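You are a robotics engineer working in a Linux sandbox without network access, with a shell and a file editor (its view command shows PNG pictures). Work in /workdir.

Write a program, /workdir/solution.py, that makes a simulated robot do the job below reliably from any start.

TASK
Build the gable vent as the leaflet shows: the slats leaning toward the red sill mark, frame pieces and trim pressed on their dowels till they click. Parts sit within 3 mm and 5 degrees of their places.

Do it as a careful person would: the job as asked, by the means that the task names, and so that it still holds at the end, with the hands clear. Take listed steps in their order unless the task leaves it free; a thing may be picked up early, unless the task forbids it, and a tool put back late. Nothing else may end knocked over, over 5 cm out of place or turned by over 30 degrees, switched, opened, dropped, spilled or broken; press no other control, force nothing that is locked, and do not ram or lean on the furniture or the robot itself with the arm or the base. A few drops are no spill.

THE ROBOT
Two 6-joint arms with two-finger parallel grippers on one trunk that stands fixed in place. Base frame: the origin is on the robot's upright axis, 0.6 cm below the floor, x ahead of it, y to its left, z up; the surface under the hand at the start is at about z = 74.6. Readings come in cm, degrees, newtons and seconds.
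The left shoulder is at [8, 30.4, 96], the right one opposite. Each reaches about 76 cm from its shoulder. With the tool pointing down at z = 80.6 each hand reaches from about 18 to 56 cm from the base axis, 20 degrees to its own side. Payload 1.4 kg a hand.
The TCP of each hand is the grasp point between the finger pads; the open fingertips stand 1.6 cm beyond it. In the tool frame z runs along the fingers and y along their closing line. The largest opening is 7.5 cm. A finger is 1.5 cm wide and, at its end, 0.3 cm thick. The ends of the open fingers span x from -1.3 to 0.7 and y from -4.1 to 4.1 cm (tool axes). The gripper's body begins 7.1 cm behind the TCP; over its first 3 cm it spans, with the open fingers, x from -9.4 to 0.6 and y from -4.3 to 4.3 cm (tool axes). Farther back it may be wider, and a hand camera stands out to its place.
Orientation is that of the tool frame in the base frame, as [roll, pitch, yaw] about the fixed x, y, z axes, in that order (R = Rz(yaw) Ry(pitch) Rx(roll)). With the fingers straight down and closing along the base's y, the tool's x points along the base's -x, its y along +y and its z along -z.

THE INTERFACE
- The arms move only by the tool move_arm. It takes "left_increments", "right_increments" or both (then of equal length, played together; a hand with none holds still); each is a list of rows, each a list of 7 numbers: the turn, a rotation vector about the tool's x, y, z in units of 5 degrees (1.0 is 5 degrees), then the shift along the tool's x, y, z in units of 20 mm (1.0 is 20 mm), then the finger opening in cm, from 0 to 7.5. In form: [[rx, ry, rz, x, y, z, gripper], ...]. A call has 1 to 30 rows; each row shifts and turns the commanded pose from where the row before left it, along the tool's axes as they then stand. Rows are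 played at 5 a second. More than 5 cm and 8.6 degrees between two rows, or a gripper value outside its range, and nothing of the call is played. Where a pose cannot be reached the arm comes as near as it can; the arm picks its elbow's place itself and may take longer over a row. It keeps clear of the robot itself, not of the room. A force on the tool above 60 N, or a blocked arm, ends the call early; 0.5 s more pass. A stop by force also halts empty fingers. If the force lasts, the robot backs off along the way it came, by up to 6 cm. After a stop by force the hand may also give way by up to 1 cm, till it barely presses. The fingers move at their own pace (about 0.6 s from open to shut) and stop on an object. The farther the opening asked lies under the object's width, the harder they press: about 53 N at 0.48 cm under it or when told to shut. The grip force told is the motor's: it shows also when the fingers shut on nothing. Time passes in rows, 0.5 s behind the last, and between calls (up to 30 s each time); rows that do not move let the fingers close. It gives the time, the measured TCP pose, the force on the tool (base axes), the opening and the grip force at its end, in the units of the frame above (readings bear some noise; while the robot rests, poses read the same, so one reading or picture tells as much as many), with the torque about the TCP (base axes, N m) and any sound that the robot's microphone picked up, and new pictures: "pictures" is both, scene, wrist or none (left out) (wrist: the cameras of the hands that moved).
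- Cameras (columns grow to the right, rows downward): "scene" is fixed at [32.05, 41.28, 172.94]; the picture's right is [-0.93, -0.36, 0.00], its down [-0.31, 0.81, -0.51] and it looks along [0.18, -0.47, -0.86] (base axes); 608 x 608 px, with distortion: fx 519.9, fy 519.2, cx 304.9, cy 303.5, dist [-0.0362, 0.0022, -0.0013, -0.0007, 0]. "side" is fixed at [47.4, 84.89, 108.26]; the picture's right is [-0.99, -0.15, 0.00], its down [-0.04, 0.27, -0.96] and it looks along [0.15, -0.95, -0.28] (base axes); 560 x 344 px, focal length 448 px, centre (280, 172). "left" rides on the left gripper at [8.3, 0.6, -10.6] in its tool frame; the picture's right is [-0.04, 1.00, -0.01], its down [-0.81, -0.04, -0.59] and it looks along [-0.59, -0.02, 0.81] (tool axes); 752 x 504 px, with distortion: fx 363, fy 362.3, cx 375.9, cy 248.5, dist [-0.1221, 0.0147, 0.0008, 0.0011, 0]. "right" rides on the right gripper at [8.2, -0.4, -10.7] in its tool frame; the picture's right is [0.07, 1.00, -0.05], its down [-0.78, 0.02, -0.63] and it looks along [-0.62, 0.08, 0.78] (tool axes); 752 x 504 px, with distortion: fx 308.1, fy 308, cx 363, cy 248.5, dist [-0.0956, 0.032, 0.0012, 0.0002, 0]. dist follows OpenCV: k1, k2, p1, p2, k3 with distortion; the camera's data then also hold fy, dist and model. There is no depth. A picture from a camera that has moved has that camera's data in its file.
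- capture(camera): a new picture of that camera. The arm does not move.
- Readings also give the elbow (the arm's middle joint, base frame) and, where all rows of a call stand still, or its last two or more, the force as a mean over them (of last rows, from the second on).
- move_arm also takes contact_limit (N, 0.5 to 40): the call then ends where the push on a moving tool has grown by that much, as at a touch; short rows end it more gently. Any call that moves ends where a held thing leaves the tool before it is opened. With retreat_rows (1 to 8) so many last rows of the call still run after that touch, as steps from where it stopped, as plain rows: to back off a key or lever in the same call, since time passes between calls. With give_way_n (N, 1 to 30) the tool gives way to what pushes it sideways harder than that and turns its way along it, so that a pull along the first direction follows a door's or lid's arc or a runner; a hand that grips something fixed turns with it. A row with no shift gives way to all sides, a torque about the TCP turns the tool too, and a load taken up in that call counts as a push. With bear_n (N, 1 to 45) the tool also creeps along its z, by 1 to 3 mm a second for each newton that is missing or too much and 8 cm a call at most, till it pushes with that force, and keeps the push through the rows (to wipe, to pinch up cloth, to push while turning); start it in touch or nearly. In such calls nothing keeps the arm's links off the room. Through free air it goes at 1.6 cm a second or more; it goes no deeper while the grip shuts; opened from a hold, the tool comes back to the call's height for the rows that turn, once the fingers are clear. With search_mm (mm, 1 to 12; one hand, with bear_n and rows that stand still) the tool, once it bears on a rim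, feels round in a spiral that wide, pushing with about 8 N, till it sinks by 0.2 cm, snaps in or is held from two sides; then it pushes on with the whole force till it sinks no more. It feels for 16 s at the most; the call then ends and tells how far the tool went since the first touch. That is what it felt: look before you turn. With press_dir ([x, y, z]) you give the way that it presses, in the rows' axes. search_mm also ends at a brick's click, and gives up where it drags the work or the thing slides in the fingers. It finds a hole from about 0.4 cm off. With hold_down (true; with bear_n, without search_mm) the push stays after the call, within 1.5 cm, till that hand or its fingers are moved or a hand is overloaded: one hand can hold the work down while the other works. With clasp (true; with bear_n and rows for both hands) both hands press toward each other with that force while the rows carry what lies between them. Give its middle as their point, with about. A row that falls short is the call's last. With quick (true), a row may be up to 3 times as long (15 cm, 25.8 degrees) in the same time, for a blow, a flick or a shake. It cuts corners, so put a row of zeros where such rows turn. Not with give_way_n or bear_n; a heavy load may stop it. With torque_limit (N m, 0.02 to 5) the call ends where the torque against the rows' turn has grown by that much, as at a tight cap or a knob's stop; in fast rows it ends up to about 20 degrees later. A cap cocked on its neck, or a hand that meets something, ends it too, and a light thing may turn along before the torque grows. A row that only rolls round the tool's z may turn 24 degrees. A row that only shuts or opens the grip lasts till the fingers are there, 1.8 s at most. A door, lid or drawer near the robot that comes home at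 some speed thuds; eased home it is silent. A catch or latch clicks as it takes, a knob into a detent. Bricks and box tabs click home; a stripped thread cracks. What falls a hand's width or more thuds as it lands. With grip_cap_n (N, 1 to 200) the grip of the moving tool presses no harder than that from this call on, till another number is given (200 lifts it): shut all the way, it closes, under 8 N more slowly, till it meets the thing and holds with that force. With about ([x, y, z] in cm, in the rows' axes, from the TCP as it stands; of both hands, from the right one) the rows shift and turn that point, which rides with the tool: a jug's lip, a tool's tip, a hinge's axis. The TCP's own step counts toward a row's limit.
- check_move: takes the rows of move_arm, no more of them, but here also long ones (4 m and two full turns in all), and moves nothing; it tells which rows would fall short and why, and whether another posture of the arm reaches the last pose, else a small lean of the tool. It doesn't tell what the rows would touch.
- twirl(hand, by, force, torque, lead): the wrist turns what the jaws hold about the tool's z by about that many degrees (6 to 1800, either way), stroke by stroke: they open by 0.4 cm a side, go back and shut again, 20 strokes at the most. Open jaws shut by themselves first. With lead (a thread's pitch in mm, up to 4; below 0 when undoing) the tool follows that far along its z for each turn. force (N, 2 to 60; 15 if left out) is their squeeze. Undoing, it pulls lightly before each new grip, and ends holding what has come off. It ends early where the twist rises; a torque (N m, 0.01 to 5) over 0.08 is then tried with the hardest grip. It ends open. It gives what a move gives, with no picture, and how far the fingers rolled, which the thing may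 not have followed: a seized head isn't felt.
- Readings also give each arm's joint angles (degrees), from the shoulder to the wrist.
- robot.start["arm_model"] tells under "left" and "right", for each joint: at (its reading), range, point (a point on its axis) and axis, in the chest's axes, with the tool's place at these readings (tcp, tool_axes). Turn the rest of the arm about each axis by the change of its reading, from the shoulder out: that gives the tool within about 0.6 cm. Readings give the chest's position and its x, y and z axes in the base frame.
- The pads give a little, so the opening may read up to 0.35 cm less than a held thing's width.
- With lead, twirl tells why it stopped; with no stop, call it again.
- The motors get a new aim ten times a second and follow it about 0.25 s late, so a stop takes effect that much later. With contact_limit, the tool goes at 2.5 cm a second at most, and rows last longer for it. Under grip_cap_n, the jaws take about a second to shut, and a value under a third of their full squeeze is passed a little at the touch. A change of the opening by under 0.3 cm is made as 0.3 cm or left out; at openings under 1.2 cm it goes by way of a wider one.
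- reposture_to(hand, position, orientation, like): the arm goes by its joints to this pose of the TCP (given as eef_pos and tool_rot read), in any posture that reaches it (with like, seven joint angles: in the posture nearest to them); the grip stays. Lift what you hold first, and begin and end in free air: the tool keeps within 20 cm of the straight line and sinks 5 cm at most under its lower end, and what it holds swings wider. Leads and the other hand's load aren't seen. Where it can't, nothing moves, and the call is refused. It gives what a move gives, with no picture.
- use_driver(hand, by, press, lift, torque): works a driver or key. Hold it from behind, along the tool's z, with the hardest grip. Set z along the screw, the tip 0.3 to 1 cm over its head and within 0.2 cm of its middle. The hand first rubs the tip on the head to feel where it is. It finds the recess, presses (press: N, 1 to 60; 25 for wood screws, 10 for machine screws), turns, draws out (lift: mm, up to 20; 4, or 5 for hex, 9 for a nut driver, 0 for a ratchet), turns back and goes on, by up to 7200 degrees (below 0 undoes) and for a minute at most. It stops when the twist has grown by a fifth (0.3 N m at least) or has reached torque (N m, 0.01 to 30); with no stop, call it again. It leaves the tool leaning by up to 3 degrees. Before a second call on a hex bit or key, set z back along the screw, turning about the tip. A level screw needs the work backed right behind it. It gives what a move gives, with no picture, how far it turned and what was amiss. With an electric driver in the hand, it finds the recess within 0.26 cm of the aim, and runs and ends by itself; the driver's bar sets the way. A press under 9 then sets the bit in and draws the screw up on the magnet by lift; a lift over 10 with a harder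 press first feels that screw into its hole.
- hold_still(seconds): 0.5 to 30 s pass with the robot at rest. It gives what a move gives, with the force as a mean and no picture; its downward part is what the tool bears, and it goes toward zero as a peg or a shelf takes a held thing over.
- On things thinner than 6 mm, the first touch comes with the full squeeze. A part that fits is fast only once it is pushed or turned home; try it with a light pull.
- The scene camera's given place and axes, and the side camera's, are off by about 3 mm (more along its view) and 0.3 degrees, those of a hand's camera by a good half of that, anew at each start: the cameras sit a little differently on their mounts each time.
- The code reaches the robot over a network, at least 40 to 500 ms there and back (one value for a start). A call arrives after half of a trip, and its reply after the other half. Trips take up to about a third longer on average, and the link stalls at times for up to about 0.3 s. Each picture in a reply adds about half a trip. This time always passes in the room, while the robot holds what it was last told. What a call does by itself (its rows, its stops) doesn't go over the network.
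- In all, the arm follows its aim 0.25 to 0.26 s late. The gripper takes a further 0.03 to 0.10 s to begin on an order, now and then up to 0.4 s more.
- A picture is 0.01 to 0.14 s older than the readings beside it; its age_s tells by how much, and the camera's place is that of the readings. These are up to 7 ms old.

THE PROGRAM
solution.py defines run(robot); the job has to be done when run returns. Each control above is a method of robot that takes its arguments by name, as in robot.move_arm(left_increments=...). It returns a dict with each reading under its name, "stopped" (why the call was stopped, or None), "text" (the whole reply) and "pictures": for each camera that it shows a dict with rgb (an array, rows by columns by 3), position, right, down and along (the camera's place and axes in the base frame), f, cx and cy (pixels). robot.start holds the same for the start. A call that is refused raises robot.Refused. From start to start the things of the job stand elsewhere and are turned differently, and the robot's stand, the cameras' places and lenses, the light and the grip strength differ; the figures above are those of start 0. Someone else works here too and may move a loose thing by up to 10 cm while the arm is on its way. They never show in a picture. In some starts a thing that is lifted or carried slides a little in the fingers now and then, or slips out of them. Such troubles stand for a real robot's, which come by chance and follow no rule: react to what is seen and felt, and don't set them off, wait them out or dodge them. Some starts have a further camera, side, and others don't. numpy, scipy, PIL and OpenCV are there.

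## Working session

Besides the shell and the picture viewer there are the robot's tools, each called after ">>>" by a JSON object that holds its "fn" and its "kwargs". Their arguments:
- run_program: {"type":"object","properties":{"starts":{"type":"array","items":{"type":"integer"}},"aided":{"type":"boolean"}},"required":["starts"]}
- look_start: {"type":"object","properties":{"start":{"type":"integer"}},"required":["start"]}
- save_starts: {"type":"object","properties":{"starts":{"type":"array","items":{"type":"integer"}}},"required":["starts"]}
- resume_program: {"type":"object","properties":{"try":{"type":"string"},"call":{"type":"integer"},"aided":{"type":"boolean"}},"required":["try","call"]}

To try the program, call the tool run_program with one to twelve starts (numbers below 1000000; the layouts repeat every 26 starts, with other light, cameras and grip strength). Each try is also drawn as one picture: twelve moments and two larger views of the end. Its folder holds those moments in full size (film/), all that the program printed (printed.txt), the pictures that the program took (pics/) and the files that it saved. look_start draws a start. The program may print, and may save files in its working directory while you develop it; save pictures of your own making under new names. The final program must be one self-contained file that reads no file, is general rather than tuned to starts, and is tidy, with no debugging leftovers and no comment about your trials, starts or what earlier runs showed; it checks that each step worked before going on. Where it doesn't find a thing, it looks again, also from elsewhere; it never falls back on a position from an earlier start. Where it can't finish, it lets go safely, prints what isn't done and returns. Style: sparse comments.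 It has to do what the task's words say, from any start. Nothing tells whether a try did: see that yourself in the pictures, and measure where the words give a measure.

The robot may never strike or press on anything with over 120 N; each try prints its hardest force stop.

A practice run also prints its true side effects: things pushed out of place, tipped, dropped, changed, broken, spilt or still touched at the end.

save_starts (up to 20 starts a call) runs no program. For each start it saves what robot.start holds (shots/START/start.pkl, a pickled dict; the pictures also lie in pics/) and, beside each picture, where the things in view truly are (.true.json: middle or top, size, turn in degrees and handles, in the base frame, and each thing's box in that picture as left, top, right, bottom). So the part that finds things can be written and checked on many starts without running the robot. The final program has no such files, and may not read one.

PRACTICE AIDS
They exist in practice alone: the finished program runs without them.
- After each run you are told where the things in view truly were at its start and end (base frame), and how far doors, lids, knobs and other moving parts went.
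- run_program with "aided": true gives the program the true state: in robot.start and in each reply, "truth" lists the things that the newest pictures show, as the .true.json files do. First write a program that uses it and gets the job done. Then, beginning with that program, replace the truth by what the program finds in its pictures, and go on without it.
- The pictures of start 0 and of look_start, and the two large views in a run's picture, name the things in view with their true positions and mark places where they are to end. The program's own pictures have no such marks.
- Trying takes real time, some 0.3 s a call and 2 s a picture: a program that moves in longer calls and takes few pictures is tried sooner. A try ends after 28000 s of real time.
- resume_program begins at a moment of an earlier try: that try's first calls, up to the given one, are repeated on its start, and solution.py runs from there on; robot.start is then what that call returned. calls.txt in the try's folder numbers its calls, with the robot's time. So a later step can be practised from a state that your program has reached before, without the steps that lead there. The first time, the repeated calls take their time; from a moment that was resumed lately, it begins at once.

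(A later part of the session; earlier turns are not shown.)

```bash
cd /workdir && cat src/e_world.py src/f_finding.py
```

```text
# ---------------------------------------------------------------- the work table as it is believed to be

PLATFORM = np.array([[(0, 0, 83), (16, 45, 7)]])
SCREEN_TINT = (0.99, 1, 1.035)
SIGHTING_FLOOR = np.diag([0.05, 0.05, 0.05, 0.012, 0.012, 0.012, 0.001]) ** 2


class Sighting:
    """What one picture tells about one body's pose relative to the camera."""

    def __init__(self, world, view, body, fit):
        self.world, self.view, self.body, self.size = world, view, body, world.size
        self.quality, self.count, self.relative = fit.quality, fit.count, inv(view.pose) @ fit.pose
        axes = np.eye(7)
        axes[:6, :6] = spread(1, 1, fit.pose)
        trust = min(2.0, 60 / fit.count)
        info, pull = trust * axes.T @ fit.info @ axes, trust * axes.T @ fit.pull
        soften = np.linalg.inv(np.eye(7) + info @ SIGHTING_FLOOR)
        values, vectors = np.linalg.eigh(soften @ info)
        values = np.sqrt(np.maximum(values, 1e-6))
        self.scale, self.residual = (vectors * values).T, vectors.T @ soften @ pull / values

    def __call__(self):
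        camera, pose = self.view.camera, self.body.pose
        J = spread(1, 1, pose).T @ (self.body.jacobian(pose[:3, 3]) - camera.jacobian(pose[:3, 3]))
        off = np.r_[between(np.eye(4), inv(pose) @ camera.pose @ self.relative), self.size - self.world.size]
        return self.scale @ np.vstack([J, self.world.rows[0]]), self.residual + self.scale @ off


class World:
    def __init__(self, start):
        self.belief, self.size, self.table, self.shapes = Belief(), 1.02, 74.5, {}
        self.rows = self.belief.enrol(np.diag([0.04, 1.0]), self.correct)
        self.correct(np.zeros(2))
        self.arms = {side: Arm(self.belief, side, start) for side in SIDE}
        self.overhead = Placed(self.belief)
        self.overhead.put(View(start["pictures"]["scene"]).pose, 0.3, (0.3, 0.3, 0.6))
        self.bodies = [Body(self.belief, kind, self.shapes) for kind, count in KIT.items() for _ in range(count)]
        # The arms stay short of what may stand behind the farthest thing of the kit.
        self.edge, self.farthest, self.gains = None, 62, {}
        self.frame, self.boards, self.parts = self.bodies[0], self.bodies[1:3], self.bodies[3:]

    def correct(self, step):
        self.size, self.table = self.size + step[0], self.table + step[1]
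        self.shapes.update({kind: shape.scaled(self.size) for kind, shape in SHAPES.items()})

    def known(self, *but):
        return [body for body in self.bodies if body.local is not None and body not in but]

    def stack(self, body):
        return [body, *(b for b in self.known() if b.parent is body)]

    def other(self, arm):
        return self.arms[OTHER[arm.side]]

    def seat_pose(self, seat):
        return self.frame.pose @ seat.local(self.size)

    def inland(self, points):
        """How far points lie behind the table's near edge."""
        return points[..., :2] @ self.edge[:2] - self.edge[2]

    def lay_flat(self, body):
        """Takes in that a body lies on the table."""
        def measure():
            J, up = body.jacobian(body.middle), body.pose[:3, 2]
            half = body.shape.half[2]
            H = np.array([J[0], J[1], J[5] - self.rows[1] - half * self.rows[0]])
            z = np.array([np.degrees(up[1]), -np.degrees(up[0]), self.table + half - body.middle[2]])
            return H / 0.02, z / 0.02
        self.belief.learn([measure])

    def view(self, name, picture):
        view = View(picture)
        view.arm = self.arms.get(name)
        view.camera = view.arm.camera if view.arm else self.overhead
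        view.pose, view.q = view.camera.pose, view.arm and view.arm.q
        view.gain = self.gains.get(view.camera, 1)
        for arm in self.arms.values():
            block(view, arm.hulls(), 5 if arm is view.arm else 2)
        return view

    def balance_colours(self, views):
        """Takes each camera's colour cast out, going by the frame's grey screen."""
        points, others = apply(self.frame.pose, self.frame.shape.patches[0][1] * self.frame.shape.half), self.known(self.frame)
        for camera in {view.camera for view in views} - set(self.gains):
            own = [view for view in views if view.camera is camera]
            greys = np.vstack([lookup(view.rgb, view.project(points))[view.sees(points, others)] for view in own])
            if len(greys) > 8:
                self.gains[camera] = np.clip(np.median(greys[:, 1:2] / (greys + 0.1), 0) * SCREEN_TINT, 0.8, 1.25)
                for view in own:
                    view.gain = self.gains[camera]

    def looseness(self, body, anchor):
        root = self.belief.root(body.jacobian(body.middle) - anchor.jacobian(body.middle))
        return np.radians(np.linalg.norm(root[:3])) * 3 + np.linalg.norm(root[3:])

    def study(self, views, focus=None):
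        """Matches the bodies to each picture, group by rigid group, then the one in focus to all pictures at once."""
        for view in views:
            if view.arm:
                view.arm.visit(view.q)
            view.pose, view.met = view.camera.pose, {}
            still = {body: body.at(body.pose) for body in self.known()}
            shown = {body: outline(view, thing, [t for t in still.values() if t is not thing], 7)[2].sum()
                     for body, thing in still.items() if body is not focus}
            waiting = sorted((body for body in shown if shown[body] >= 12), key=shown.get, reverse=True)
            while waiting:
                groups = [[b for b in waiting if self.looseness(b, anchor) < 0.3] for anchor in waiting[:4]]
                group = max(groups, key=lambda bodies: sum(map(shown.get, bodies)))
                waiting = [body for body in waiting if body not in group]
                self.sight([view], group)
        if focus:
            self.sight(views, [focus], focus.parent is not self.frame)
        for arm in self.arms.values():
            arm.visit(arm.q)

    def sight(self, views, group, restless=False):
        pivot = np.mean([body.middle for body in group], 0)
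        roots = [self.belief.root(group[0].jacobian(pivot) - view.camera.jacobian(pivot)) for view in views]
        root = np.hstack([max(roots, key=np.linalg.norm), spread(0.1, 0.04)])
        things, others = [b.at(b.pose) for b in group], [b.at(b.pose) for b in self.known(*group)]
        whole, sightings = None, []
        for widen in (1.3, 4):
            if whole is None or whole.quality < (0.65 if restless else 0.45):
                draws = int(np.clip(1500 * np.linalg.norm(root[:3]) * widen, 300, 9000))
                fit = Fit(views, things, others, root * widen, pivot, draws=draws)
                whole = fit if whole is None or fit.quality > whole.quality + 0.08 else whole
        things = [t.at(whole.motion @ t.pose) for t in things]
        for view, (body, thing) in itertools.product(views, zip(group, things)):
            fit = Fit([view], [thing], things + others, spread(0.4, 0.08), draws=0, rounds=1, fine=True)
            view.met[body] = fit.met
            if min(whole.quality, fit.quality) > 0.36 and fit.count >= 12:
                sightings.append(Sighting(self, view, body, fit))
        if restless and whole.quality > 0.5 and any(self.belief.surprise(*sighting()) > 6 for sighting in sightings):
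            group[0].doubt(3, 0.5)
        sightings = [sighting for sighting in sightings if self.belief.surprise(*sighting()) < 9]
        if sightings:
            self.belief.learn(sightings)
        for view in views:
            view.pose = view.camera.pose

    def trace(self, views, body, starts, degrees, cm, axes=None):
        """Seeks a body and what rides on it from each of several starting poses, and tells whether it was found."""
        group = self.stack(body)
        others, root = [b.at(b.pose) for b in self.known(*group)], spread(degrees, cm, axes)
        fits = [Fit(views, [b.at(pose @ inv(body.pose) @ b.pose) for b in group], others, root, spacing=9) for pose in starts]
        best = max(fits, key=lambda fit: fit.quality * fit.count / (fit.count + 15))
        if best.quality > 0.52:
            body.put(best.pose, np.divide(degrees, 5), np.divide(cm, 5), body.parent, axes)
        return best.quality > 0.52

    def clearance(self, points, radii, things):
        """For each cloud of balls, its gap to the bounds of the work space, then to each thing; 3 cm at most."""
        radii = np.broadcast_to(radii, points.shape[:-1])
        gaps = np.full((len(points), len(things) + 1), 3.0)
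        floor = np.minimum(np.minimum(points[..., 2] - self.table, self.farthest - points[..., 0]) - radii, 3)
        close = points[..., 0] < 27
        floor[close] = np.minimum(floor[close], box_distance(points[close], PLATFORM) - radii[close] - 1.5)
        gaps[:, 0] = floor.min(1)
        low, high = (points - radii[..., None]).min(1) - 3, (points + radii[..., None]).max(1) + 3
        for k, thing in enumerate(things, 1):
            pose, solids = thing.pose, thing.shape.solids
            corners = apply(pose, (solids[:, None, 0] + CORNERS * solids[:, None, 1]).reshape(-1, 3))
            clouds = np.flatnonzero(((low < corners.max(0)) & (high > corners.min(0))).all(1))
            i, j = np.nonzero(points[clouds, :, 2] - radii[clouds] < corners[:, 2].max() + 3)
            i = clouds[i]
            local = apply(inv(pose), points[i, j])
            near = (abs(local) - (abs(solids[:, 0]) + solids[:, 1]).max(0)).max(1) - radii[i, j] < 3
            np.minimum.at(gaps[:, k], i[near], box_distance(local[near], solids) - radii[i, j][near])
        return gaps

    def hand_clearance(self, tools, width, things):
        return self.clearance(hand_points(tools, width), HAND_SKIN[:, 3], things)


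# ---------------------------------------------------------------- finding what has no place yet

WORK_AREA = np.array([(15, -75), (85, 75)])
BEARINGS = 24
FLAT = ("frame", "board")
HALF_TURNS = np.array([np.eye(4), *(turn(axis, 180) for axis in "zxy")])


class Clues:
    """A picture's straight edges, and coarse maps of where an edge has a material on one side."""

    def __init__(self, view):
        self.view, self.material, self.layers = view, None, None
        colour = view.rgb * view.gain @ OPPONENT.T
        colour = np.dstack([np.sqrt(colour[..., 0]) * 16, 128 + colour[..., 1:] * 4e4 / view.light[..., None]])
        finder = cv2.createLineSegmentDetector(cv2.LSD_REFINE_STD, 0.6)
        found = [finder.detect(layer)[0] for layer in cv2.split(np.clip(colour, 0, 255).astype(np.uint8))]
        ends = np.vstack([np.zeros((0, 2, 2)), *(f.reshape(-1, 2, 2) for f in found if f is not None)])
        self.ends = ends[(norm(ends[:, 1] - ends[:, 0]) > 22) & view.free(ends.mean(1))]
        a = np.radians(np.arange(BEARINGS) * 360 / BEARINGS)
        self.ways, self.edges = np.c_[np.cos(a), np.sin(a)].astype(np.float32), []
        gx, gy = (cv2.resize(np.float32(g), None, fx=0.5, fy=0.5, interpolation=cv2.INTER_AREA) for g in view.slopes)
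        xx, xy, yy = ((u * v).sum(-1) for u, v in ((gx, gx), (gx, gy), (gy, gy)))
        for c, s in self.ways[:BEARINGS // 2]:
            across = abs(c * c * xx + 2 * c * s * xy + s * s * yy)
            clear = np.maximum(np.sqrt(across) - 2.5 * np.sqrt(abs(xx + yy - across)) - 1.2 * view.grain, 0)
            self.edges.append(np.uint8(255 * clear / (clear + 0.01 * view.light[::2, ::2])))

    def map(self, material):
        if material != self.material:
            like, layers = np.float32(likeness(material, np.float32(self.view.rgb * self.view.gain))), []
            for way, edges in zip(self.ways, 2 * self.edges):
                beside = cv2.warpAffine(like, np.c_[2 * np.eye(2), 0.5 + 2.5 * way], edges.shape[::-1],
                                        flags=cv2.WARP_INVERSE_MAP | cv2.INTER_LINEAR)
                layer = cv2.dilate(np.uint8(edges * beside), np.ones((3, 3)))
                layers.append(cv2.blur(layer, (3, 3)))
            self.material, self.layers = material, np.array(layers)
        return self.layers

    def support(self, material, uv, inward):
        cells = np.clip(uv, 0, self.view.size - 1).astype(int) // 2
        bearing = np.rint(heading(inward) * BEARINGS / 360).astype(int) % BEARINGS
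        return self.map(material)[bearing, cells[..., 1], cells[..., 0]] / 255

    def rays(self, material, things):
        """Rays to both ends of the edges that no known thing explains; seen from above, the material is on their right."""
        view, ends = self.view, np.vstack([self.ends, self.ends[:, ::-1]])
        explained = np.zeros_like(view.blocked)
        for thing in things:
            for uv in view.project(outline(view, thing, [t for t in things if t is not thing], 2)[0]):
                cv2.circle(explained, np.rint(uv).astype(int).tolist(), 3, 1, -1)
        run = ends[:, 1] - ends[:, 0]
        spots = ends[:, :1] + np.linspace(0.1, 0.9, 9)[:, None] * run[:, None]
        like = view.likeness(material, spots + 2.5 * unit(run[:, None, ::-1] * (-1, 1))).mean(1)
        return view.rays(ends[(like > 0.5) & (lookup(explained, spots).mean(1) < 0.6)])


def at_height(view, rays, height):
    return view.eye + rays * ((height - view.eye[2]) / np.minimum(rays[..., 2], -0.05))[..., None]


def along_edges(ends, length, step):
    """Poses with y along each edge, at every place where a longer edge of this length could have its middle."""
    run, middle = ends[:, 1] - ends[:, 0], ends.mean(1)
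    inside = ((middle[:, :2] > WORK_AREA[0]) & (middle[:, :2] < WORK_AREA[1])).all(1)
    shifts = np.arange(-30, 31) * step
    i, k = np.nonzero((inside & (norm(run) > length / 4))[:, None] & (abs(shifts) < (length - norm(run)[:, None]) / 2 + step))
    poses, y = shift(middle[i] + unit(run[i]) * shifts[k, None]), unit(run[i])
    x = unit(np.cross(y, Z))
    poses[:, :3, :3] = np.stack([x, y, np.cross(x, y)], -1)
    return poses


class Finder:
    def __init__(self, world, views):
        self.world, self.views, self.clues = world, views, [Clues(view) for view in views]

    def level_guesses(self, material, half, heights, attitudes, things):
        poses = []
        for clues in self.clues:
            rays = clues.rays(material, things)
            for attitude, height in itertools.product(attitudes, heights):
                w, l, h = abs(attitude[:3, :3] @ half)
                edges = along_edges(at_height(clues.view, rays, self.world.table + height + 2 * h), 2 * l, 0.6)
                poses.append(edges @ shift((w, 0, -h)) @ attitude)
        return np.concatenate(poses)

    def slanted_guesses(self, material, half, things):
        heights = self.world.table + grid(*[np.arange(0, 12, 0.4)] * 2)
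        lines, merits = [], []

        def merit_of(ends):
            run, merit, seen = ends[:, :, 1] - ends[:, :, 0], 0, 0.5
            for other in (c for c in self.clues if c is not clues):
                uv = other.view.project(ends[:, :, :1] + np.linspace(0.1, 0.9, 5)[:, None] * run[:, :, None])
                side, free = (uv[:, :, -1:] - uv[:, :, :1])[..., ::-1] * (-1, 1), other.view.free(uv)
                merit = merit + np.maximum(*((other.support(material, uv, k * side) * free).mean(-1) for k in (-1, 1)))
                seen = seen + free.mean(-1)
            return merit / seen * np.sqrt(norm(run)) * (norm(run) < 2 * half[1] + 0.5) * (abs(unit(run)[..., 2]) < 0.75)

        for clues in self.clues:
            ends = at_height(clues.view, clues.rays(material, things)[:, None], heights)
            merit = in_batches(merit_of, ends, 20)
            best = np.argsort(-merit, 1)[:, :3]
            lines += list(np.take_along_axis(ends, best[..., None, None], 1).reshape(-1, 2, 3))
            merits += list(np.take_along_axis(merit, best, 1).ravel())
        edges = along_edges(np.reshape(lines, (-1, 2, 3))[np.argsort(merits)[-150:]], 2 * half[1], 0.8)
        rolls = turn("y", np.arange(0, 360, 15))[:, None] @ shift(half * [(1, 0, -1), (-1, 0, -1)])
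        poses = (edges[:, None] @ rolls.reshape(-1, 4, 4)).reshape(-1, 4, 4)
        return poses[poses[:, 2, 3] - abs(poses[:, 2, :3]) @ half > self.world.table - 0.5][-80000:]

    def rank(self, material, half, poses, things):
        """Orders poses of a box by how well the pictures bear it out."""
        def colour_match(some):
            core, like, seen = apply(some, grid((-0.6, 0.6), (-0.85, -0.3, 0.3, 0.85), [0]) * half), 0, 0.3
            for view in self.views:
                uv = view.project(core)
                like, seen = like + (view.likeness(material, uv) * view.free(uv)).mean(1), seen + view.free(uv).mean(1)
            for thing in things:
                like = like * (box_distance(apply(inv(thing.pose), core), thing.shape.boxes[:1]).min(1) > -0.1)
            return like / seen

        like = in_batches(colour_match, poses, 5000)
        index = np.argsort(-like)[:8000]
        index = index[like[index] > 0.2]
        poses, met, total = poses[index], 0, 60
        for clues, k, (s, t) in itertools.product(self.clues, range(3), grid((-1, 1), (-1, 1))):
            view, (along, u, v) = clues.view, np.roll(np.eye(3), -k, 0) * [[1], [s], [t]]
            count = int(half[k] / 1.2) + 1
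            spots = (u + v + (np.arange(count)[:, None] * 2 + 1 - count) / count * along) * half
            uv = view.project(apply(poses, np.vstack([spots, (u + v - along) * half, (u + v + along) * half, 0 * Z])))
            run = uv[:, -2] - uv[:, -3]
            inward = run[:, ::-1] * (-1, 1)
            inward *= np.sign((inward * (uv[:, -1] - uv[:, 0])).sum(1, keepdims=True))
            eye = apply(inv(poses), view.eye[None])[:, 0] - spots[0]
            weight = view.free(uv[:, :-3]) * ((np.maximum(eye @ u, eye @ v) > 0) * np.minimum(norm(run), 300) ** 0.7 / count)[:, None]
            met, total = met + (weight * clues.support(material, uv[:, :-3], inward[:, None])).sum(1), total + weight.sum(1)
        return poses[np.argsort(-met / total * np.sqrt(like[index]))]

    def guesses(self, kind, slanted):
        """Distinct likely poses, the best first."""
        world, shape = self.world, self.world.shapes[kind]
        material, half, top, things = shape.material, shape.half, 0, [b.at(b.pose) for b in world.known()]
        if kind == "frame":
            material, half, top = "screen", np.array([*WINDOW, 0.01]) * world.size, shape.half[2]
        if kind in FLAT:
            poses = self.level_guesses(material, half, [2 * top], turn("z", (0, 90)), things)
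        elif slanted:
            poses = self.slanted_guesses(material, half, things)
        else:
            poses = self.level_guesses(material, half, (0, 2 * BOARD[2] * world.size), turn("y", (0, 90)), things)
        poses = self.rank(material, half, poses, things) @ shift(-top * Z)
        while len(poses):
            yield poses[0]
            off = abs(apply(inv(poses[0]) @ poses, CORNERS * half)) - half
            poses = poses[abs(off).max((1, 2)) > 0.9]

    def judge(self, thing, looseness, **options):
        """Fits a guess; gives the evidence for it, its grade from 0 to 1, and the thing."""
        world, others = self.world, [b.at(b.pose) for b in self.world.known()]
        size_error = 0.6 * norm(world.belief.root(world.rows[:1])[0])
        errors = (0.05, 0.05, 1.5, 0.4, 0.4, 0.03, size_error) if thing.kind in FLAT else (2, 2, 1.5, 0.3, 0.3, 0.25)
        fit = Fit(self.views, [thing], others, looseness * np.diag(errors), **options)
        thing, grade = Thing(thing.kind, thing.shape.scaled(1 + fit.growth), fit.pose), fit.quality
        for material, points, enough in thing.shape.patches:
            points = apply(thing.pose, points * thing.shape.half)
            like = np.concatenate([v.likeness(material, v.project(points))[v.sees(points, others)] for v in self.views])
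            grade *= min((like.sum() + enough) / (len(like) + 1.5) / enough, 1)
        inner = apply(thing.pose, np.vstack([thing.shape.hull, thing.shape.hull * (0.3, 1, 0.3)]))
        overlap = -world.clearance(inner[None], 0, others)[0, 1:].min(initial=inner[:, 2].min() - world.table)
        grade *= ramp(overlap, 0.75, 0.25)
        return (grade - 0.3) * fit.count, grade, thing

    def best_way_round(self, kinds, thing):
        options = []
        for kind in kinds:
            shape = thing.shape if kind == thing.kind else self.world.shapes[kind]
            for pose in thing.pose @ (HALF_TURNS[:2] if kind in FLAT else HALF_TURNS[::len(shape.flips)]):
                evidence, grade, turned = self.judge(Thing(kind, shape, pose), 0.6, draws=400, spacing=4)
                options.append((evidence + 0.08 * abs(evidence) * pose[2, 2], grade, turned))
        return max(options, key=lambda o: o[0])[1:]

    def find(self, kinds, least, slanted=False):
        """Gives places to the missing bodies of these kinds, which share one outline; tells whether it found any."""
        world, found = self.world, False
        while missing := [b for b in world.bodies if b.kind in kinds and b.local is None]:
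            poses = [p for odd in {False, slanted} for p in itertools.islice(self.guesses(kinds[0], odd), 4 + len(missing))]
            options = [self.judge(missing[0].at(pose), 1, draws=600, spacing=9) for pose in poses]
            options = sorted(options, key=lambda o: -o[1] * np.sqrt(max(o[0], 1)))[:2]
            options = [self.best_way_round({b.kind for b in missing}, thing) for _, _, thing in options]
            grade, thing = max(options, key=lambda o: o[0], default=(0, None))
            if grade < least:
                break
            body, found = next(b for b in missing if b.kind == thing.kind), True
            world.correct((world.size * (thing.shape.half[1] / body.shape.half[1] - 1), 0))
            body.put(max(thing.pose @ body.shape.flips, key=lambda T: T[2, 2]), 1, 0.7 if len(self.views) == 1 else 0.15)
            body.grade = grade
            if body.kind in FLAT:
                world.lay_flat(body)
        return found

    def table_edge(self):
        """The table's near edge: its inward normal and its distance from the robot."""
        angle, distance = grid(np.radians(np.arange(-25, 25, 0.3)), np.arange(12, 42, 0.3)).T
        lines = np.c_[np.cos(angle), np.sin(angle), distance]
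        inland = np.min([lines @ (*b.middle[:2], -1) for b in self.world.known(*self.world.parts)], 0)
        lines = lines[inland >= min(10, inland.max())]
        normals = lines[:, None] * (1, 1, 0)
        points = normals * lines[:, None, 2:] + np.cross(Z, normals) * np.arange(-60, 61, 4)[:, None] + self.world.table * Z
        met, total = 0, 15
        for clues in self.clues:
            uv = clues.view.project(points)
            free = clues.view.free(uv)
            met = met + (clues.support("any", uv, np.gradient(uv, axis=1)[..., ::-1] * (-1, 1)) * free).sum(1)
            total = total + free.sum(1)
        return lines[np.argmax(met / total)]
```

```bash
cd /workdir && cat src/g_plan.py
```

```text
# ---------------------------------------------------------------- planning

NO = 40.0  # a cost from here on means that it can't be done
RANDOM = np.random.default_rng(0)
# A grasp's figures: which way round, place along the part, tilt, depth, gap beside the part, skew in yaw and in roll.
WAY, ALONG, TILT, DEPTH, GAP, YAW, ROLL = range(7)
FINGER_BALLS = [(0, 1.1, 0.65), (0, 0, 0.7), (-1.3, 0, 0.7), (-0.2, -1.5, 0.9), (-1.5, -1.5, 0.9), (-2.8, -1.5, 0.9),
                (-0.6, -3.3, 1.3), (-2.4, -3.3, 1.3), (-4.2, -3.3, 1.3), (-1.1, -5.5, 1.8), (-4.3, -5.5, 1.8),
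                (-7.5, -5.5, 1.8)]
ROUGH_HAND = np.array([(x, k * (r - 0.45), z, r, k) for x, z, r in FINGER_BALLS for k in (-1, 1)]
                      + [(x, y, -7.8, 2.3, 0) for x, y in grid((-7.8, -4.4, -1), (-3.4, 0, 3.4))]
                      + [(*ball, 0) for ball in HAND_BALLS])
ROUGH_RADII = np.r_[ROUGH_HAND[:, 3], np.full(sum(len(c) for _, c in LIMBS), LIMB_RADIUS)]
SHY_RADII = ROUGH_RADII + 1.3 * (ROUGH_RADII == LIMB_RADIUS)  # the robot keeps its arms farther apart than they are thick
LENS, GAZE = np.array([8.3, 0, -10.6]), np.array([-0.6, 0, 0.8])


def search(cheap, dear, low, high, count=3000, share=250, rounds=3, first=None, fixed=0):
    """Random search in a box. `dear` is only added for the samples that `cheap` ranks best. Best come first."""
    low, high = np.array(low, float), np.array(high, float)
    x = RANDOM.uniform(low, high, (count, len(low)))
    x = first(x) if first else x
    found, costs = x[:0], np.zeros(0)
    for k in range(rounds + 1):
        cost = in_batches(cheap, x, 500)
        best = np.argsort(cost + RANDOM.uniform(0, 6 if k == 0 else 20, len(x)))[:share]
        found, costs = np.vstack([found, x[best]]), np.r_[costs, cost[best] + dear(x[best])]
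        order = np.argsort(costs)
        found, costs = found[order], costs[order]
        x = np.repeat(found[:20], share // 12, 0)
        steps = RANDOM.normal(size=x.shape) * (high - low) * 0.12 / 2 ** k * (RANDOM.random(x.shape) < 0.6)
        x[:, fixed:] = np.clip(x + steps, low, high)[:, fixed:]
    return found, costs


def shortage(value, least, weight):
    """A cost that grows as a margin shrinks, and forbids what is under the least."""
    return np.where(value > least, weight / np.maximum(value, least), NO + weight / least + 2 * (least - value) / weight)


def strain(q):
    return shortage(slack(q), 2, 8) + (q[..., 4] / 70) ** 4


def crowding(gaps, weight=0.3):
    return (shortage(gaps, 0.06, weight) - weight / 3).sum(-1)


def grazing(tools):
    """The cost of a hand camera that looks level rather than down."""
    level = 1 + tools[..., 2, :3] @ GAZE
    return 2 * level + 5 * level ** 4


def rough_hand(tools, width):
    return apply(tools, ROUGH_HAND[:, :3] + np.multiply.outer(width, ROUGH_HAND[:, 4:] * Y) / 2)


def rough_arm(arm, q, width):
    return np.concatenate([rough_hand(arm.base @ forward(arm.side, q + arm.errors[0]), width), arm.limbs(q)], -2)


def ball_gap(a, b):
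    square = (a * a).sum(-1)[..., None] + (b * b).sum(-1)[..., None, :] - 2 * a @ np.swapaxes(b, -1, -2)
    return (np.sqrt(np.maximum(square, 0)) - SHY_RADII[:a.shape[-2], None] - SHY_RADII[:b.shape[-2]]).min((-1, -2))


class Handle:
    """A bar to be gripped across its x from the side of its z; `pose` places it in its part."""

    def __init__(self, pose, half, weight=1.0):
        self.pose, self.half, self.weight = pose, half, weight

    @classmethod
    def facing(cls, part, direction):
        pose = max(turn("y", (0, 90, 180, 270)), key=lambda T: T[:3, 2] @ direction)
        return cls(pose, abs(pose[:3, :3].T @ part.shape.half), part.shape.half.prod() / 30)

    def bounds(self, skew):
        high = np.array([1, self.half[1] - 1.2, 68, min(2 * self.half[2] - 0.1, 3.4), 1.3, 42 * skew, 30 * skew])
        low = -high
        low[[DEPTH, GAP]] = 0.35, 0.3
        return low, high

    def tools(self, x, skew=1):
        return (self.pose @ shift(x[:, [ALONG]] * Y + (self.half[2] - x[:, [DEPTH]]) * Z) @ turn("z", skew * x[:, YAW])
                @ turn("y", skew * x[:, ROLL]) @ turn("x", x[:, TILT]) @ turn("z", np.where(x[:, WAY] > 0, 90, -90))
                @ DOWN @ shift(-TIP * Z))

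    def opening(self, x):
        yaw, roll = np.radians(abs(x[:, [YAW, ROLL]])).T
        return 2 * (self.half[0] / np.cos(yaw) + (0.8 + x[:, DEPTH]) * np.tan(yaw) + x[:, DEPTH] * np.sin(roll) + x[:, GAP])

    def insecurity(self, x):
        bite = x[:, DEPTH] - self.half[0] * np.radians(abs(x[:, ROLL]))
        skew = abs(x[:, YAW]) * self.half[1] / 60 + abs(x[:, ROLL]) / 5 * max(self.half[0], 1)
        from_lens = box_distance(apply(inv(self.pose) @ self.tools(x), LENS[None])[:, 0], np.array([[0 * Z, self.half]]))
        return (shortage(bite, 0.3, 1.5) * (1 + self.weight * (x[:, ALONG] / 4) ** 2) + skew + (x[:, TILT] / 60) ** 2
                + (5 / np.maximum(from_lens - 1.5, 0.5)) ** 2 + NO * (self.opening(x) > WIDEST))


def mostly_straight(x):
    x[:, [YAW, ROLL]] *= RANDOM.random((len(x), 2)) < 0.45
    return x


def varied(x, costs, count):
    """The best grasp of each sort."""
    sorts = np.c_[x[:, WAY] > 0, np.rint(x[:, ALONG] / 1.2), np.rint(x[:, TILT] / 18)]
    index = np.sort(np.unique(sorts, axis=0, return_index=True)[1])
    return index[costs[index] < NO][:count]


class Grasp:
    def __init__(self, arm, handle, x, cost):
        self.arm, self.cost, self.width, self.up = arm, cost, 2 * handle.half[0], handle.pose[:3, 2]
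        self.tool, self.squared = handle.tools(x[None])[0], handle.tools(x[None], 0)[0]
        self.opening, self.depth = min(handle.opening(x[None])[0], WIDEST), x[DEPTH] / np.cos(np.radians(x[TILT]))


class Planner:
    def __init__(self, world):
        self.world, self.failed_grasps = world, []

    def picks(self, arm, part, handle, more_cheap=lambda x: 0, more_dear=lambda x: 0, skew=1):
        pose, things = part.pose, self.world.known()

        def cheap(x):
            tools = pose @ handle.tools(x)
            reach = np.maximum(*(strain(arm.solve_roughly(tools @ shift(-back * Z))) for back in (0, 5)))
            known_bad = sum(8 * np.exp(-norm(between(tool, tools) / (25, 25, 25, 4, 4, 4))) for tool in self.failed_grasps)
            return handle.insecurity(x) + reach + grazing(tools) / 2 + known_bad + more_cheap(x)

        def dear(x):
            tools, unrolled = pose @ handle.tools(x), pose @ handle.tools(x * (np.arange(7) != ROLL))
            squared = apply(shift(0.4 * Z) @ unrolled @ inv(handle.tools(x, 0)), part.shape.hull)
            swept = ramp(self.world.clearance(squared, 0, self.world.known(part))[:, 1:], -0.1, -0.5).sum(1)
            return (crowding(self.world.hand_clearance(tools, handle.opening(x), things)) + 5 * swept + more_dear(x)
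                    + crowding(self.world.hand_clearance(tools @ shift(-6 * Z), WIDEST, [])))

        return search(cheap, dear, *handle.bounds(skew), count=6000, first=mostly_straight)

    def seatings(self, arm, part, seat, grips):
        """For grips in the part's axes: the cost of reaching the seat the better way round, and which way that is."""
        poses = self.world.seat_pose(seat) @ part.shape.flips[:2]
        tools = poses[:, None] @ grips
        up, threaded = poses[0, :3, 2], part.kind in ("rail", "short trim")
        steps = (-1.5 * up, (2 * part.shape.half[2] + 2) * up + (0.4 + threaded) * X)
        cost = np.maximum(*(strain(arm.solve_roughly(shift(step) @ tools)) for step in steps))
        pad = apply(grips, [[0, 0, 0.6]])[:, 0]
        tilt = np.degrees(np.arccos(np.clip(-grips[:, 2, 2], -1, 1)))
        awkward = (tilt / 35) ** 2 + (pad[:, 1] / part.shape.half[1] * 4) ** 2 + NO * (abs(grips[:, 0, 1]) < 0.98)
        return cost.min(0) + awkward + grazing(grips), cost.argmin(0)

    def room_at_seat(self, part, seat, grips, flips):
        """The cost of the hand's room at the seat, and how far above it a slat is better let go."""
        heights = np.arange(0, 3.1 if part.kind == "slat" else 0.1, 0.6)
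        tools = [self.world.seat_pose(seat) @ shift(up * Z) @ part.shape.flips[flips] @ grips for up in heights]
        width, things = 2 * part.shape.half[0] + 0.7, self.world.known(part)
        cost = np.array([crowding(self.world.hand_clearance(t, width, things)) for t in tools]) + heights[:, None]
        return cost.min(0), heights[cost.argmin(0)]

    def seating(self, arm, seat):
        """For the part as it is held: the cost of seating it, its way round, and the height at which to let go."""
        part, grips = arm.held, inv(arm.held.local)[None]
        reach, flips = self.seatings(arm, part, seat, grips)
        room, heights = self.room_at_seat(part, seat, grips, flips)
        return reach[0] + room[0], part.shape.flips[flips[0]], heights[0]

    def seating_cost(self, arm, part, seat, handle):
        def cheap(x):
            return self.seatings(arm, part, seat, handle.tools(x, 0))[0]

        def dear(x):
            grips = handle.tools(x, 0)
            return self.room_at_seat(part, seat, grips, self.seatings(arm, part, seat, grips)[1])[0]
        return cheap, dear

    def first_grasp(self, part, seat):
        """The best way to take a part up, be it carried straight to its seat or handed over."""
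        handle, options = Handle.facing(part, part.pose[2, :3]), []
        arms = [a for a in self.world.arms.values() if norm((part.middle - shoulder(a.side))[:2]) < 66 + part.shape.half[1]]
        for arm in arms if handle.pose[2, 2] > 0.9 else ():
            x, costs = self.picks(arm, part, handle, *self.seating_cost(arm, part, seat, handle))
            options.append(Grasp(arm, handle, x[0], costs[0]))
        for arm in arms if min([o.cost for o in options], default=NO) > 13 else ():
            x, costs = self.picks(arm, part, handle)
            index = varied(x, costs, 50)
            if len(index):
                k, _, taking = self.handover(arm, part, seat, handle.tools(x[index], 0), 2 * handle.half[0], costs[index])
                options.append(Grasp(arm, handle, x[index[k]], min(taking.cost + 2, costs[index[k]] / 4 + 0.7 * NO)))
        return min(options, key=lambda o: o.cost, default=None)

    def handover(self, giver, part, seat, grips, width, grip_costs):
        """Which of the giver's grips, the part's pose between the hands, and the other hand's grasp."""
        world, taker, handle = self.world, self.world.other(giver), Handle.facing(part, Z)
        reach, room = self.seating_cost(taker, part, seat, handle)
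        low, high = handle.bounds(0)
        low[GAP] = high[GAP] = 1.0
        x, costs = search(lambda x: handle.insecurity(x) + np.minimum(reach(x), 15), room, low, high, share=500, rounds=0)
        index = varied(x, np.minimum(costs, NO - 1), 70)
        x, costs, takes = x[index], costs[index], handle.tools(x[index])
        hands = rough_hand(takes, handle.opening(x))
        pairs = np.array([shortage(ball_gap(hand, hands), 0.9, 4) for hand in rough_hand(grips, width)])
        pairs += np.add.outer(grip_costs, costs)
        first, second = np.unravel_index(np.argsort(pairs, axis=None)[:120], pairs.shape)
        wrists = [apply(T, [[-4.4, 0, -22]])[:, 0] for T in (grips[first], takes[second])]
        left = unit(wrists[0] - wrists[1]) * SIDE[giver.side]
        ahead = unit(np.cross(left, wrists[0] + wrists[1]))
        level = shift(0 * left)
        level[:, :3, :3] = np.stack([ahead, left, np.cross(ahead, left)], 1)

        def unpack(y):
            k = y[:, 0].astype(int)
            poses = shift(y[:, 1:4]) @ turn("z", y[:, 4]) @ turn("x", y[:, 5]) @ turn("y", y[:, 6]) @ level[k]
            return k, poses, giver.solve_roughly(poses @ grips[first[k]]), taker.solve_roughly(poses @ takes[second[k]])

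        def cheap(y):
            k, poses, giving, taking = unpack(y)
            backed = [arm.solve_roughly(poses @ grip @ shift(-6 * Z))
                      for arm, grip in ((giver, grips[first[k]]), (taker, takes[second[k]]))]
            return (pairs[first[k], second[k]] + sum(map(strain, (giving, taking, *backed))) + (y[:, 3] - world.table) / 10
                    + 4 * ramp(world.inland(y[:, 1:4]), 14, 2))

        def dear(y):
            _, poses, giving, taking = unpack(y)
            arms, things = [rough_arm(giver, giving, width), rough_arm(taker, taking, 5)], world.known(part)
            gaps = [world.clearance(balls, ROUGH_RADII + 1.5, things) for balls in arms]
            gaps.append(world.clearance(apply(poses, part.shape.hull), 1.5, things))
            return sum(crowding(g.min(1, keepdims=True), 1) for g in gaps) + shortage(ball_gap(*arms), 0.8, 1)

        y, cost = search(cheap, dear, (0, 26, -16, world.table + 8, -45, -45, -100),
                         (len(first) - 1e-6, 52, 16, world.table + 28, 45, 45, 25), count=8000, share=150, fixed=1)
        (k,), (pose,) = unpack(y[:1])[:2]
        return first[k], pose, Grasp(taker, handle, x[second[k]], cost[0])

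    def pressing(self, point, newtons):
        """The arm and the pose of its shut fingers that bear on a point with the least twist in the wrist."""
        world, options = self.world, []

        def unpack(x):
            tools = turn("x", x[:, 0]) @ turn("y", x[:, 1]) @ turn("z", x[:, 2]) @ DOWN
            tips = apply(tools, FINGERTIPS)
            weights = np.exp((tips[..., 2].min(1, keepdims=True) - tips[..., 2]) / 0.03)
            return shift(point - np.einsum("nk,nkj->nj", weights / weights.sum(1, keepdims=True), tips)) @ tools

        for arm in world.arms.values():
            def cheap(x):
                q = arm.solve_roughly(unpack(x))
                give = arm.give(q + arm.errors[0], -newtons * Z, apply(inv(arm.base), point))
                return (strain(q) + strain(arm.solve_roughly(shift(3 * Z) @ unpack(x))) + abs(q[:, 5]) / 200
                        + 8 * np.log1p(((give / (25, 25, 25, 4, 4, 4)) ** 2).sum(1)))

            def dear(x):
                return crowding(world.hand_clearance(shift(0.5 * Z) @ unpack(x), 0, world.known()))

            x, costs = search(cheap, dear, (-33, -33, -180), (33, 33, 180), count=9000, share=100, rounds=4)
            options.append((costs[0], arm, unpack(x[:1])[0]))
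        return min(options, key=lambda o: o[0])

    def resting_place(self, arm):
        """A pose of the hand in which it can let go of its part, just above the table."""
        world, part = self.world, arm.held
        grip, things = inv(part.local), world.known(part)

        def unpack(x):
            poses = turn("z", x[:, 3]) @ turn("y", 90 * x[:, 0].astype(int))
            poses[:, :3, 3] = np.c_[x[:, 1], x[:, 2] * SIDE[arm.side], world.table + 0.5 + abs(poses[:, 2, :3]) @ part.shape.half]
            return poses

        def cheap(x):
            reach = sum(strain(arm.solve_roughly(shift(up * Z) @ unpack(x) @ grip)) for up in (0, 8))
            return reach + shortage(world.inland(unpack(x)[:, :3, 3]), 7, 20) + norm(x[:, 1:3] - (42, 30)) / 10

        def dear(x):
            return (crowding(world.clearance(apply(unpack(x), part.shape.hull), 0, things))
                    + crowding(world.hand_clearance(unpack(x) @ grip, arm.width + 1.5, things)))

        return unpack(search(cheap, dear, (0, 25, 8, -180), (3.99, 60, 58, 180), 12000, fixed=1)[0][:1])[0] @ grip

    def side_room(self, part, poses):
        """How far a level part's outline stays from everything else."""
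        points = np.vstack([apply(b.pose, b.shape.hull) for b in self.world.known(part) if b.parent is None])
        points = points[np.unique(np.rint(points[:, :2] / 0.8), axis=0, return_index=True)[1]]
        out = abs(apply(inv(poses), points)[..., :2]) - part.shape.half[:2]
        return out.max(-1).min(-1, initial=4)

    def spot_cost(self, poses, steps):
        """How hard it is to reach the seats with the frame at these poses."""
        world, total = self.world, 0
        x = np.zeros((18, 7))
        x[:, [WAY, TILT, DEPTH]] = grid((-1, 1), range(-48, 49, 12), [1])
        for seats in steps:
            for seat in (seats[0], seats[-1]):
                parts = [p for p in world.known() if p.kind == seat.kind]
                grips = seat.local(world.size) @ Handle(np.eye(4), world.shapes[seat.kind].half).tools(x)
                costs = []
                for arm in world.arms.values():
                    far_side = sum(p.middle[1] * SIDE[arm.side] for p in parts) < 0
                    reach = strain(arm.solve_roughly(shift(4 * Z) @ poses[:, None] @ grips))
                    costs.append((reach + (x[:, TILT] / 35) ** 2 + grazing(grips)).min(1) + 3 * far_side)
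                middles = apply(poses, world.size * seat.place[None])[:, 0, :2]
                stretch = np.min([norm(middles - shoulder(side)[:2]) for side in SIDE], 0) * (seat.kind != "slat")
                total = total + np.min(costs, 0) * len(seats) / 4 + (np.maximum(stretch - 50, 0) / 3.5) ** 2
        return total

    def spots(self, steps):
        world = self.world

        def unpack(x):
            return shift(np.c_[x[:, :2], np.full(len(x), world.table + world.frame.shape.half[2])]) @ turn("z", x[:, 2])

        def cheap(x):
            poses = unpack(x)
            on_table = world.inland(apply(poses, world.frame.shape.dowels)).min(1)
            return shortage(self.side_room(world.frame, poses), 0.5, 3) + shortage(on_table, 0.8, 2) + abs(x[:, 0] - 42) / 10

        x, costs = search(cheap, lambda x: self.spot_cost(unpack(x), steps), (34, -22, -270), (62, 22, 90), 12000, 400, 2)
        return unpack(x), costs

    def frame_move(self, steps):
        """A grasp on the frame and its way to a better spot, if there is one."""
        world, frame = self.world, self.world.frame
        spots, costs = self.spots(steps)
        now = self.spot_cost(frame.pose[None], steps)[0] + 3
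        sorts = np.rint(np.c_[spots[:, :2, 3] / 2, heading(spots[:, :2, 0]) / 8])
        index = np.sort(np.unique(sorts, axis=0, return_index=True)[1])
        index = index[costs[index] < now - 2.5][:200]
        spots, costs, options = spots[index], costs[index], []
        for k, arm in itertools.product(range(1, 5), world.arms.values()) if len(index) else ():
            (centre, half), crosswise = frame.shape.boxes[k], k % 2 == 0
            handle = Handle(shift(centre) @ turn("z", 90 * crosswise), half[[1, 0, 2]] if crosswise else half, 3)
            x, grasp_costs = self.picks(arm, frame, handle, skew=0)
            for i in varied(x, grasp_costs, 25):
                grasp = Grasp(arm, handle, x[i], grasp_costs[i])
                total = costs + grasp.cost / 2 + strain(arm.solve_roughly(spots @ grasp.tool))
                options += [(total[j], grasp, spots[j]) for j in np.argsort(total)[:12] if total[j] - costs[j] < NO]
        for _, grasp, spot in sorted(options, key=lambda o: o[0])[:300]:
            way = self.frame_way(grasp, spot)
            if way is not None:
                return grasp, way
        return None, None

    def frame_way(self, grasp, spot):
        frame, share = self.world.frame, np.linspace(0, 1, 16)
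        short = wrap(heading(spot[:2, 0]) - heading(frame.pose[:2, 0]))
        for angle, power in itertools.product((short, short - 360 * np.sign(short)), (1, 0.4, 2.5)):
            places = frame.middle + share[:, None] * (spot[:3, 3] - frame.middle)
            way = shift(places) @ turn("z", heading(frame.pose[:2, 0]) + angle * share ** power)
            if slack(grasp.arm.solve_roughly(way @ grasp.tool)).min() < 2:
                continue
            room = self.side_room(frame, way)
            hand = self.world.hand_clearance(way @ grasp.tool, grasp.opening, self.world.known(frame))
            if room.min() > min(room[0] - 0.2, room[-1] - 0.2, 1.5) and hand[:, 1:].min() > 0.8:
                return way
        return None

    def path_gaps(self, arm, q, width):
        """Along postures: the least gap to the surroundings, and to the other arm."""
        world, other = self.world, self.world.other(arm)
        things = [body for body in world.known() if body is not arm.held and (not arm.held or body.parent is not arm.held)]
        balls, others = rough_arm(arm, q, width), rough_arm(other, other.q, other.width)
        gaps, between_arms = world.clearance(balls, ROUGH_RADII, things).min(1), ball_gap(balls, others)
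        if arm.held:
            poses = arm.tool(q) @ arm.held.local
            gaps = np.minimum(gaps, world.clearance(apply(poses, arm.held.shape.hull), 0, things).min(1))
            load = box_distance(apply(inv(poses), others), arm.held.shape.boxes) - ROUGH_RADII
            between_arms = np.minimum(between_arms, load.min(1))
        return gaps, between_arms

    def route(self, arm, goal, width):
        """Postures to pass on the way to a goal, and whether that way is safe."""
        ends = np.array([arm.q, goal])
        tools = arm.tool(ends)
        end_gaps = np.minimum(*self.path_gaps(arm, ends, width))

        def danger(stops):
            q = np.vstack([joint_steps(arm.side, a, b, 2.0, 7.0) for a, b in zip([arm.q, *stops], stops)])
            from_ends = norm(rough_hand(arm.tool(q), 0)[:, None] - rough_hand(tools, 0)).max(-1)
            wanted = np.minimum((end_gaps - 0.3 + 0.12 * from_ends).min(1), 2.5)
            return (wanted - np.minimum(*self.path_gaps(arm, q, width))).max()

        count = 400
        steps = RANDOM.uniform((-6, -5, -1), (4, 5, 14), (count, 2, 3)) * RANDOM.choice((0, 0.5, 1), (count, 2, 1))
        vias = arm.solve(shift(steps) @ tools @ shift(-norm(steps)[..., None] * RANDOM.random((count, 2, 1)) * Z))
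        high = (arm.q + goal) / 2 + RANDOM.uniform((-15, -40, -15, -25, -20, -20), (15, 0, 15, 15, 20, 20), (count, 6))
        ways = [[a, *([m] if k % 2 else []), b, goal] for k, ((a, b), m) in enumerate(zip(vias, high))]
        ways = [way for way in ways if slack(np.array(way)).min() > min(1, slack(ends).min() - 0.5)]
        ways.sort(key=lambda way: norm(np.diff([arm.q, *way], axis=0) * (1, 1, 1, 0.5, 0.5, 0.3)).sum())
        best = np.inf, [goal]
        for way in [[goal]] + ways[::4]:
            best = min(best, (danger(way), way), key=lambda pair: pair[0])
            if best[0] <= 0:
                break
        return best[1], best[0] < 0.3

    def viewpoint(self, arm, points, normals, headroom, seen, postures):
        """A posture that best adds to what is `seen` of points with these normals, clear of the other arm's postures."""
        world, lens, middle = self.world, arm.lens, points.mean(0)
        other = world.other(arm)
        others = rough_arm(other, np.array([other.q, *postures]), other.width)
        lens.pose, things = np.eye(4), world.known(arm.held)
        upward = np.degrees(np.arctan(0.2 * lens.size[1] / lens.focal[1]))

        def unpack(x):
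            eyes = shift(middle) @ turn("z", x[:, 0]) @ turn("y", 90 + x[:, 1]) @ shift(-x[:, [2]] * Z)
            cameras = eyes @ turn("z", x[:, 3]) @ turn("x", x[:, 4] - upward) @ turn("y", x[:, 5])
            return cameras, arm.solve_roughly(cameras @ inv(arm.camera.local))

        def sharpness(cameras, hidden=False):
            rays = cameras[:, None, :3, 3] - points
            gain = lens.free(lens.project(apply(inv(cameras), points)), 15) * 25 / np.maximum(norm(rays), 17)
            gain = gain * np.maximum((unit(rays) * normals).sum(-1), 0) ** 2
            if hidden:
                offsets = others[len(others) // 2] - points[:, None]
                along = np.clip(np.einsum("pbk,npk->npb", offsets, unit(rays)), 0, norm(rays)[..., None])
                gain = gain * ((offsets ** 2).sum(-1) - along ** 2 > ROUGH_RADII ** 2).all(-1)
            return np.maximum(gain, seen)

        def blindness(gain):
            return 30 * (1 - np.sqrt(gain).mean(1))

        def cheap(x):
            cameras, q = unpack(x)
            hands = rough_hand(cameras @ inv(arm.camera.local), WIDEST)[:, ::6]
            cramped = (hands[..., 2].min(1) < world.table + headroom) | (norm(hands[:, :, None] - others[0, ::3]).min((1, 2)) < 7)
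            cost = strain(q) + 30 + abs(q - arm.q).max(1) / 120 + NO * cramped
            cost[cost < 45] += blindness(sharpness(cameras[cost < 45])) - 30
            return cost

        def dear(x):
            cameras, q = unpack(x)
            balls = rough_arm(arm, q, WIDEST)
            return (blindness(sharpness(cameras, True)) - blindness(sharpness(cameras))
                    + shortage(ball_gap(balls[:, None], others).min(1), 2, 6)
                    + crowding(world.clearance(balls, ROUGH_RADII + 2.5, things).min(1, keepdims=True))
                    + shortage((balls[..., 2] - ROUGH_RADII).min(1) - world.table - headroom, 0.1, 0.3))

        x, costs = search(cheap, dear, (-180, 15, 15, -180, -12, -25), (180, 90, 48, 180, 12, 25), count=9000, share=100)
        cameras, q = unpack(x[:1])
        return (q[0], sharpness(cameras, True)[0]) if costs[0] < NO else (None, seen)


def joint_steps(side, a, b, cm, degrees):
    """Postures from a to b, so close that the tool moves no more than this between two."""
    count = 1
    while True:
        q = np.linspace(a, b, count + 1)
        poses = forward(side, q)
        far, turned = apart(poses[:-1], poses[1:])
        excess = max(far.max() / cm, turned.max() / degrees, abs(b - a).max() / count / degrees / 1.3)
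        if excess <= 1:
            return q[1:]
        count = int(count * excess) + 1
```

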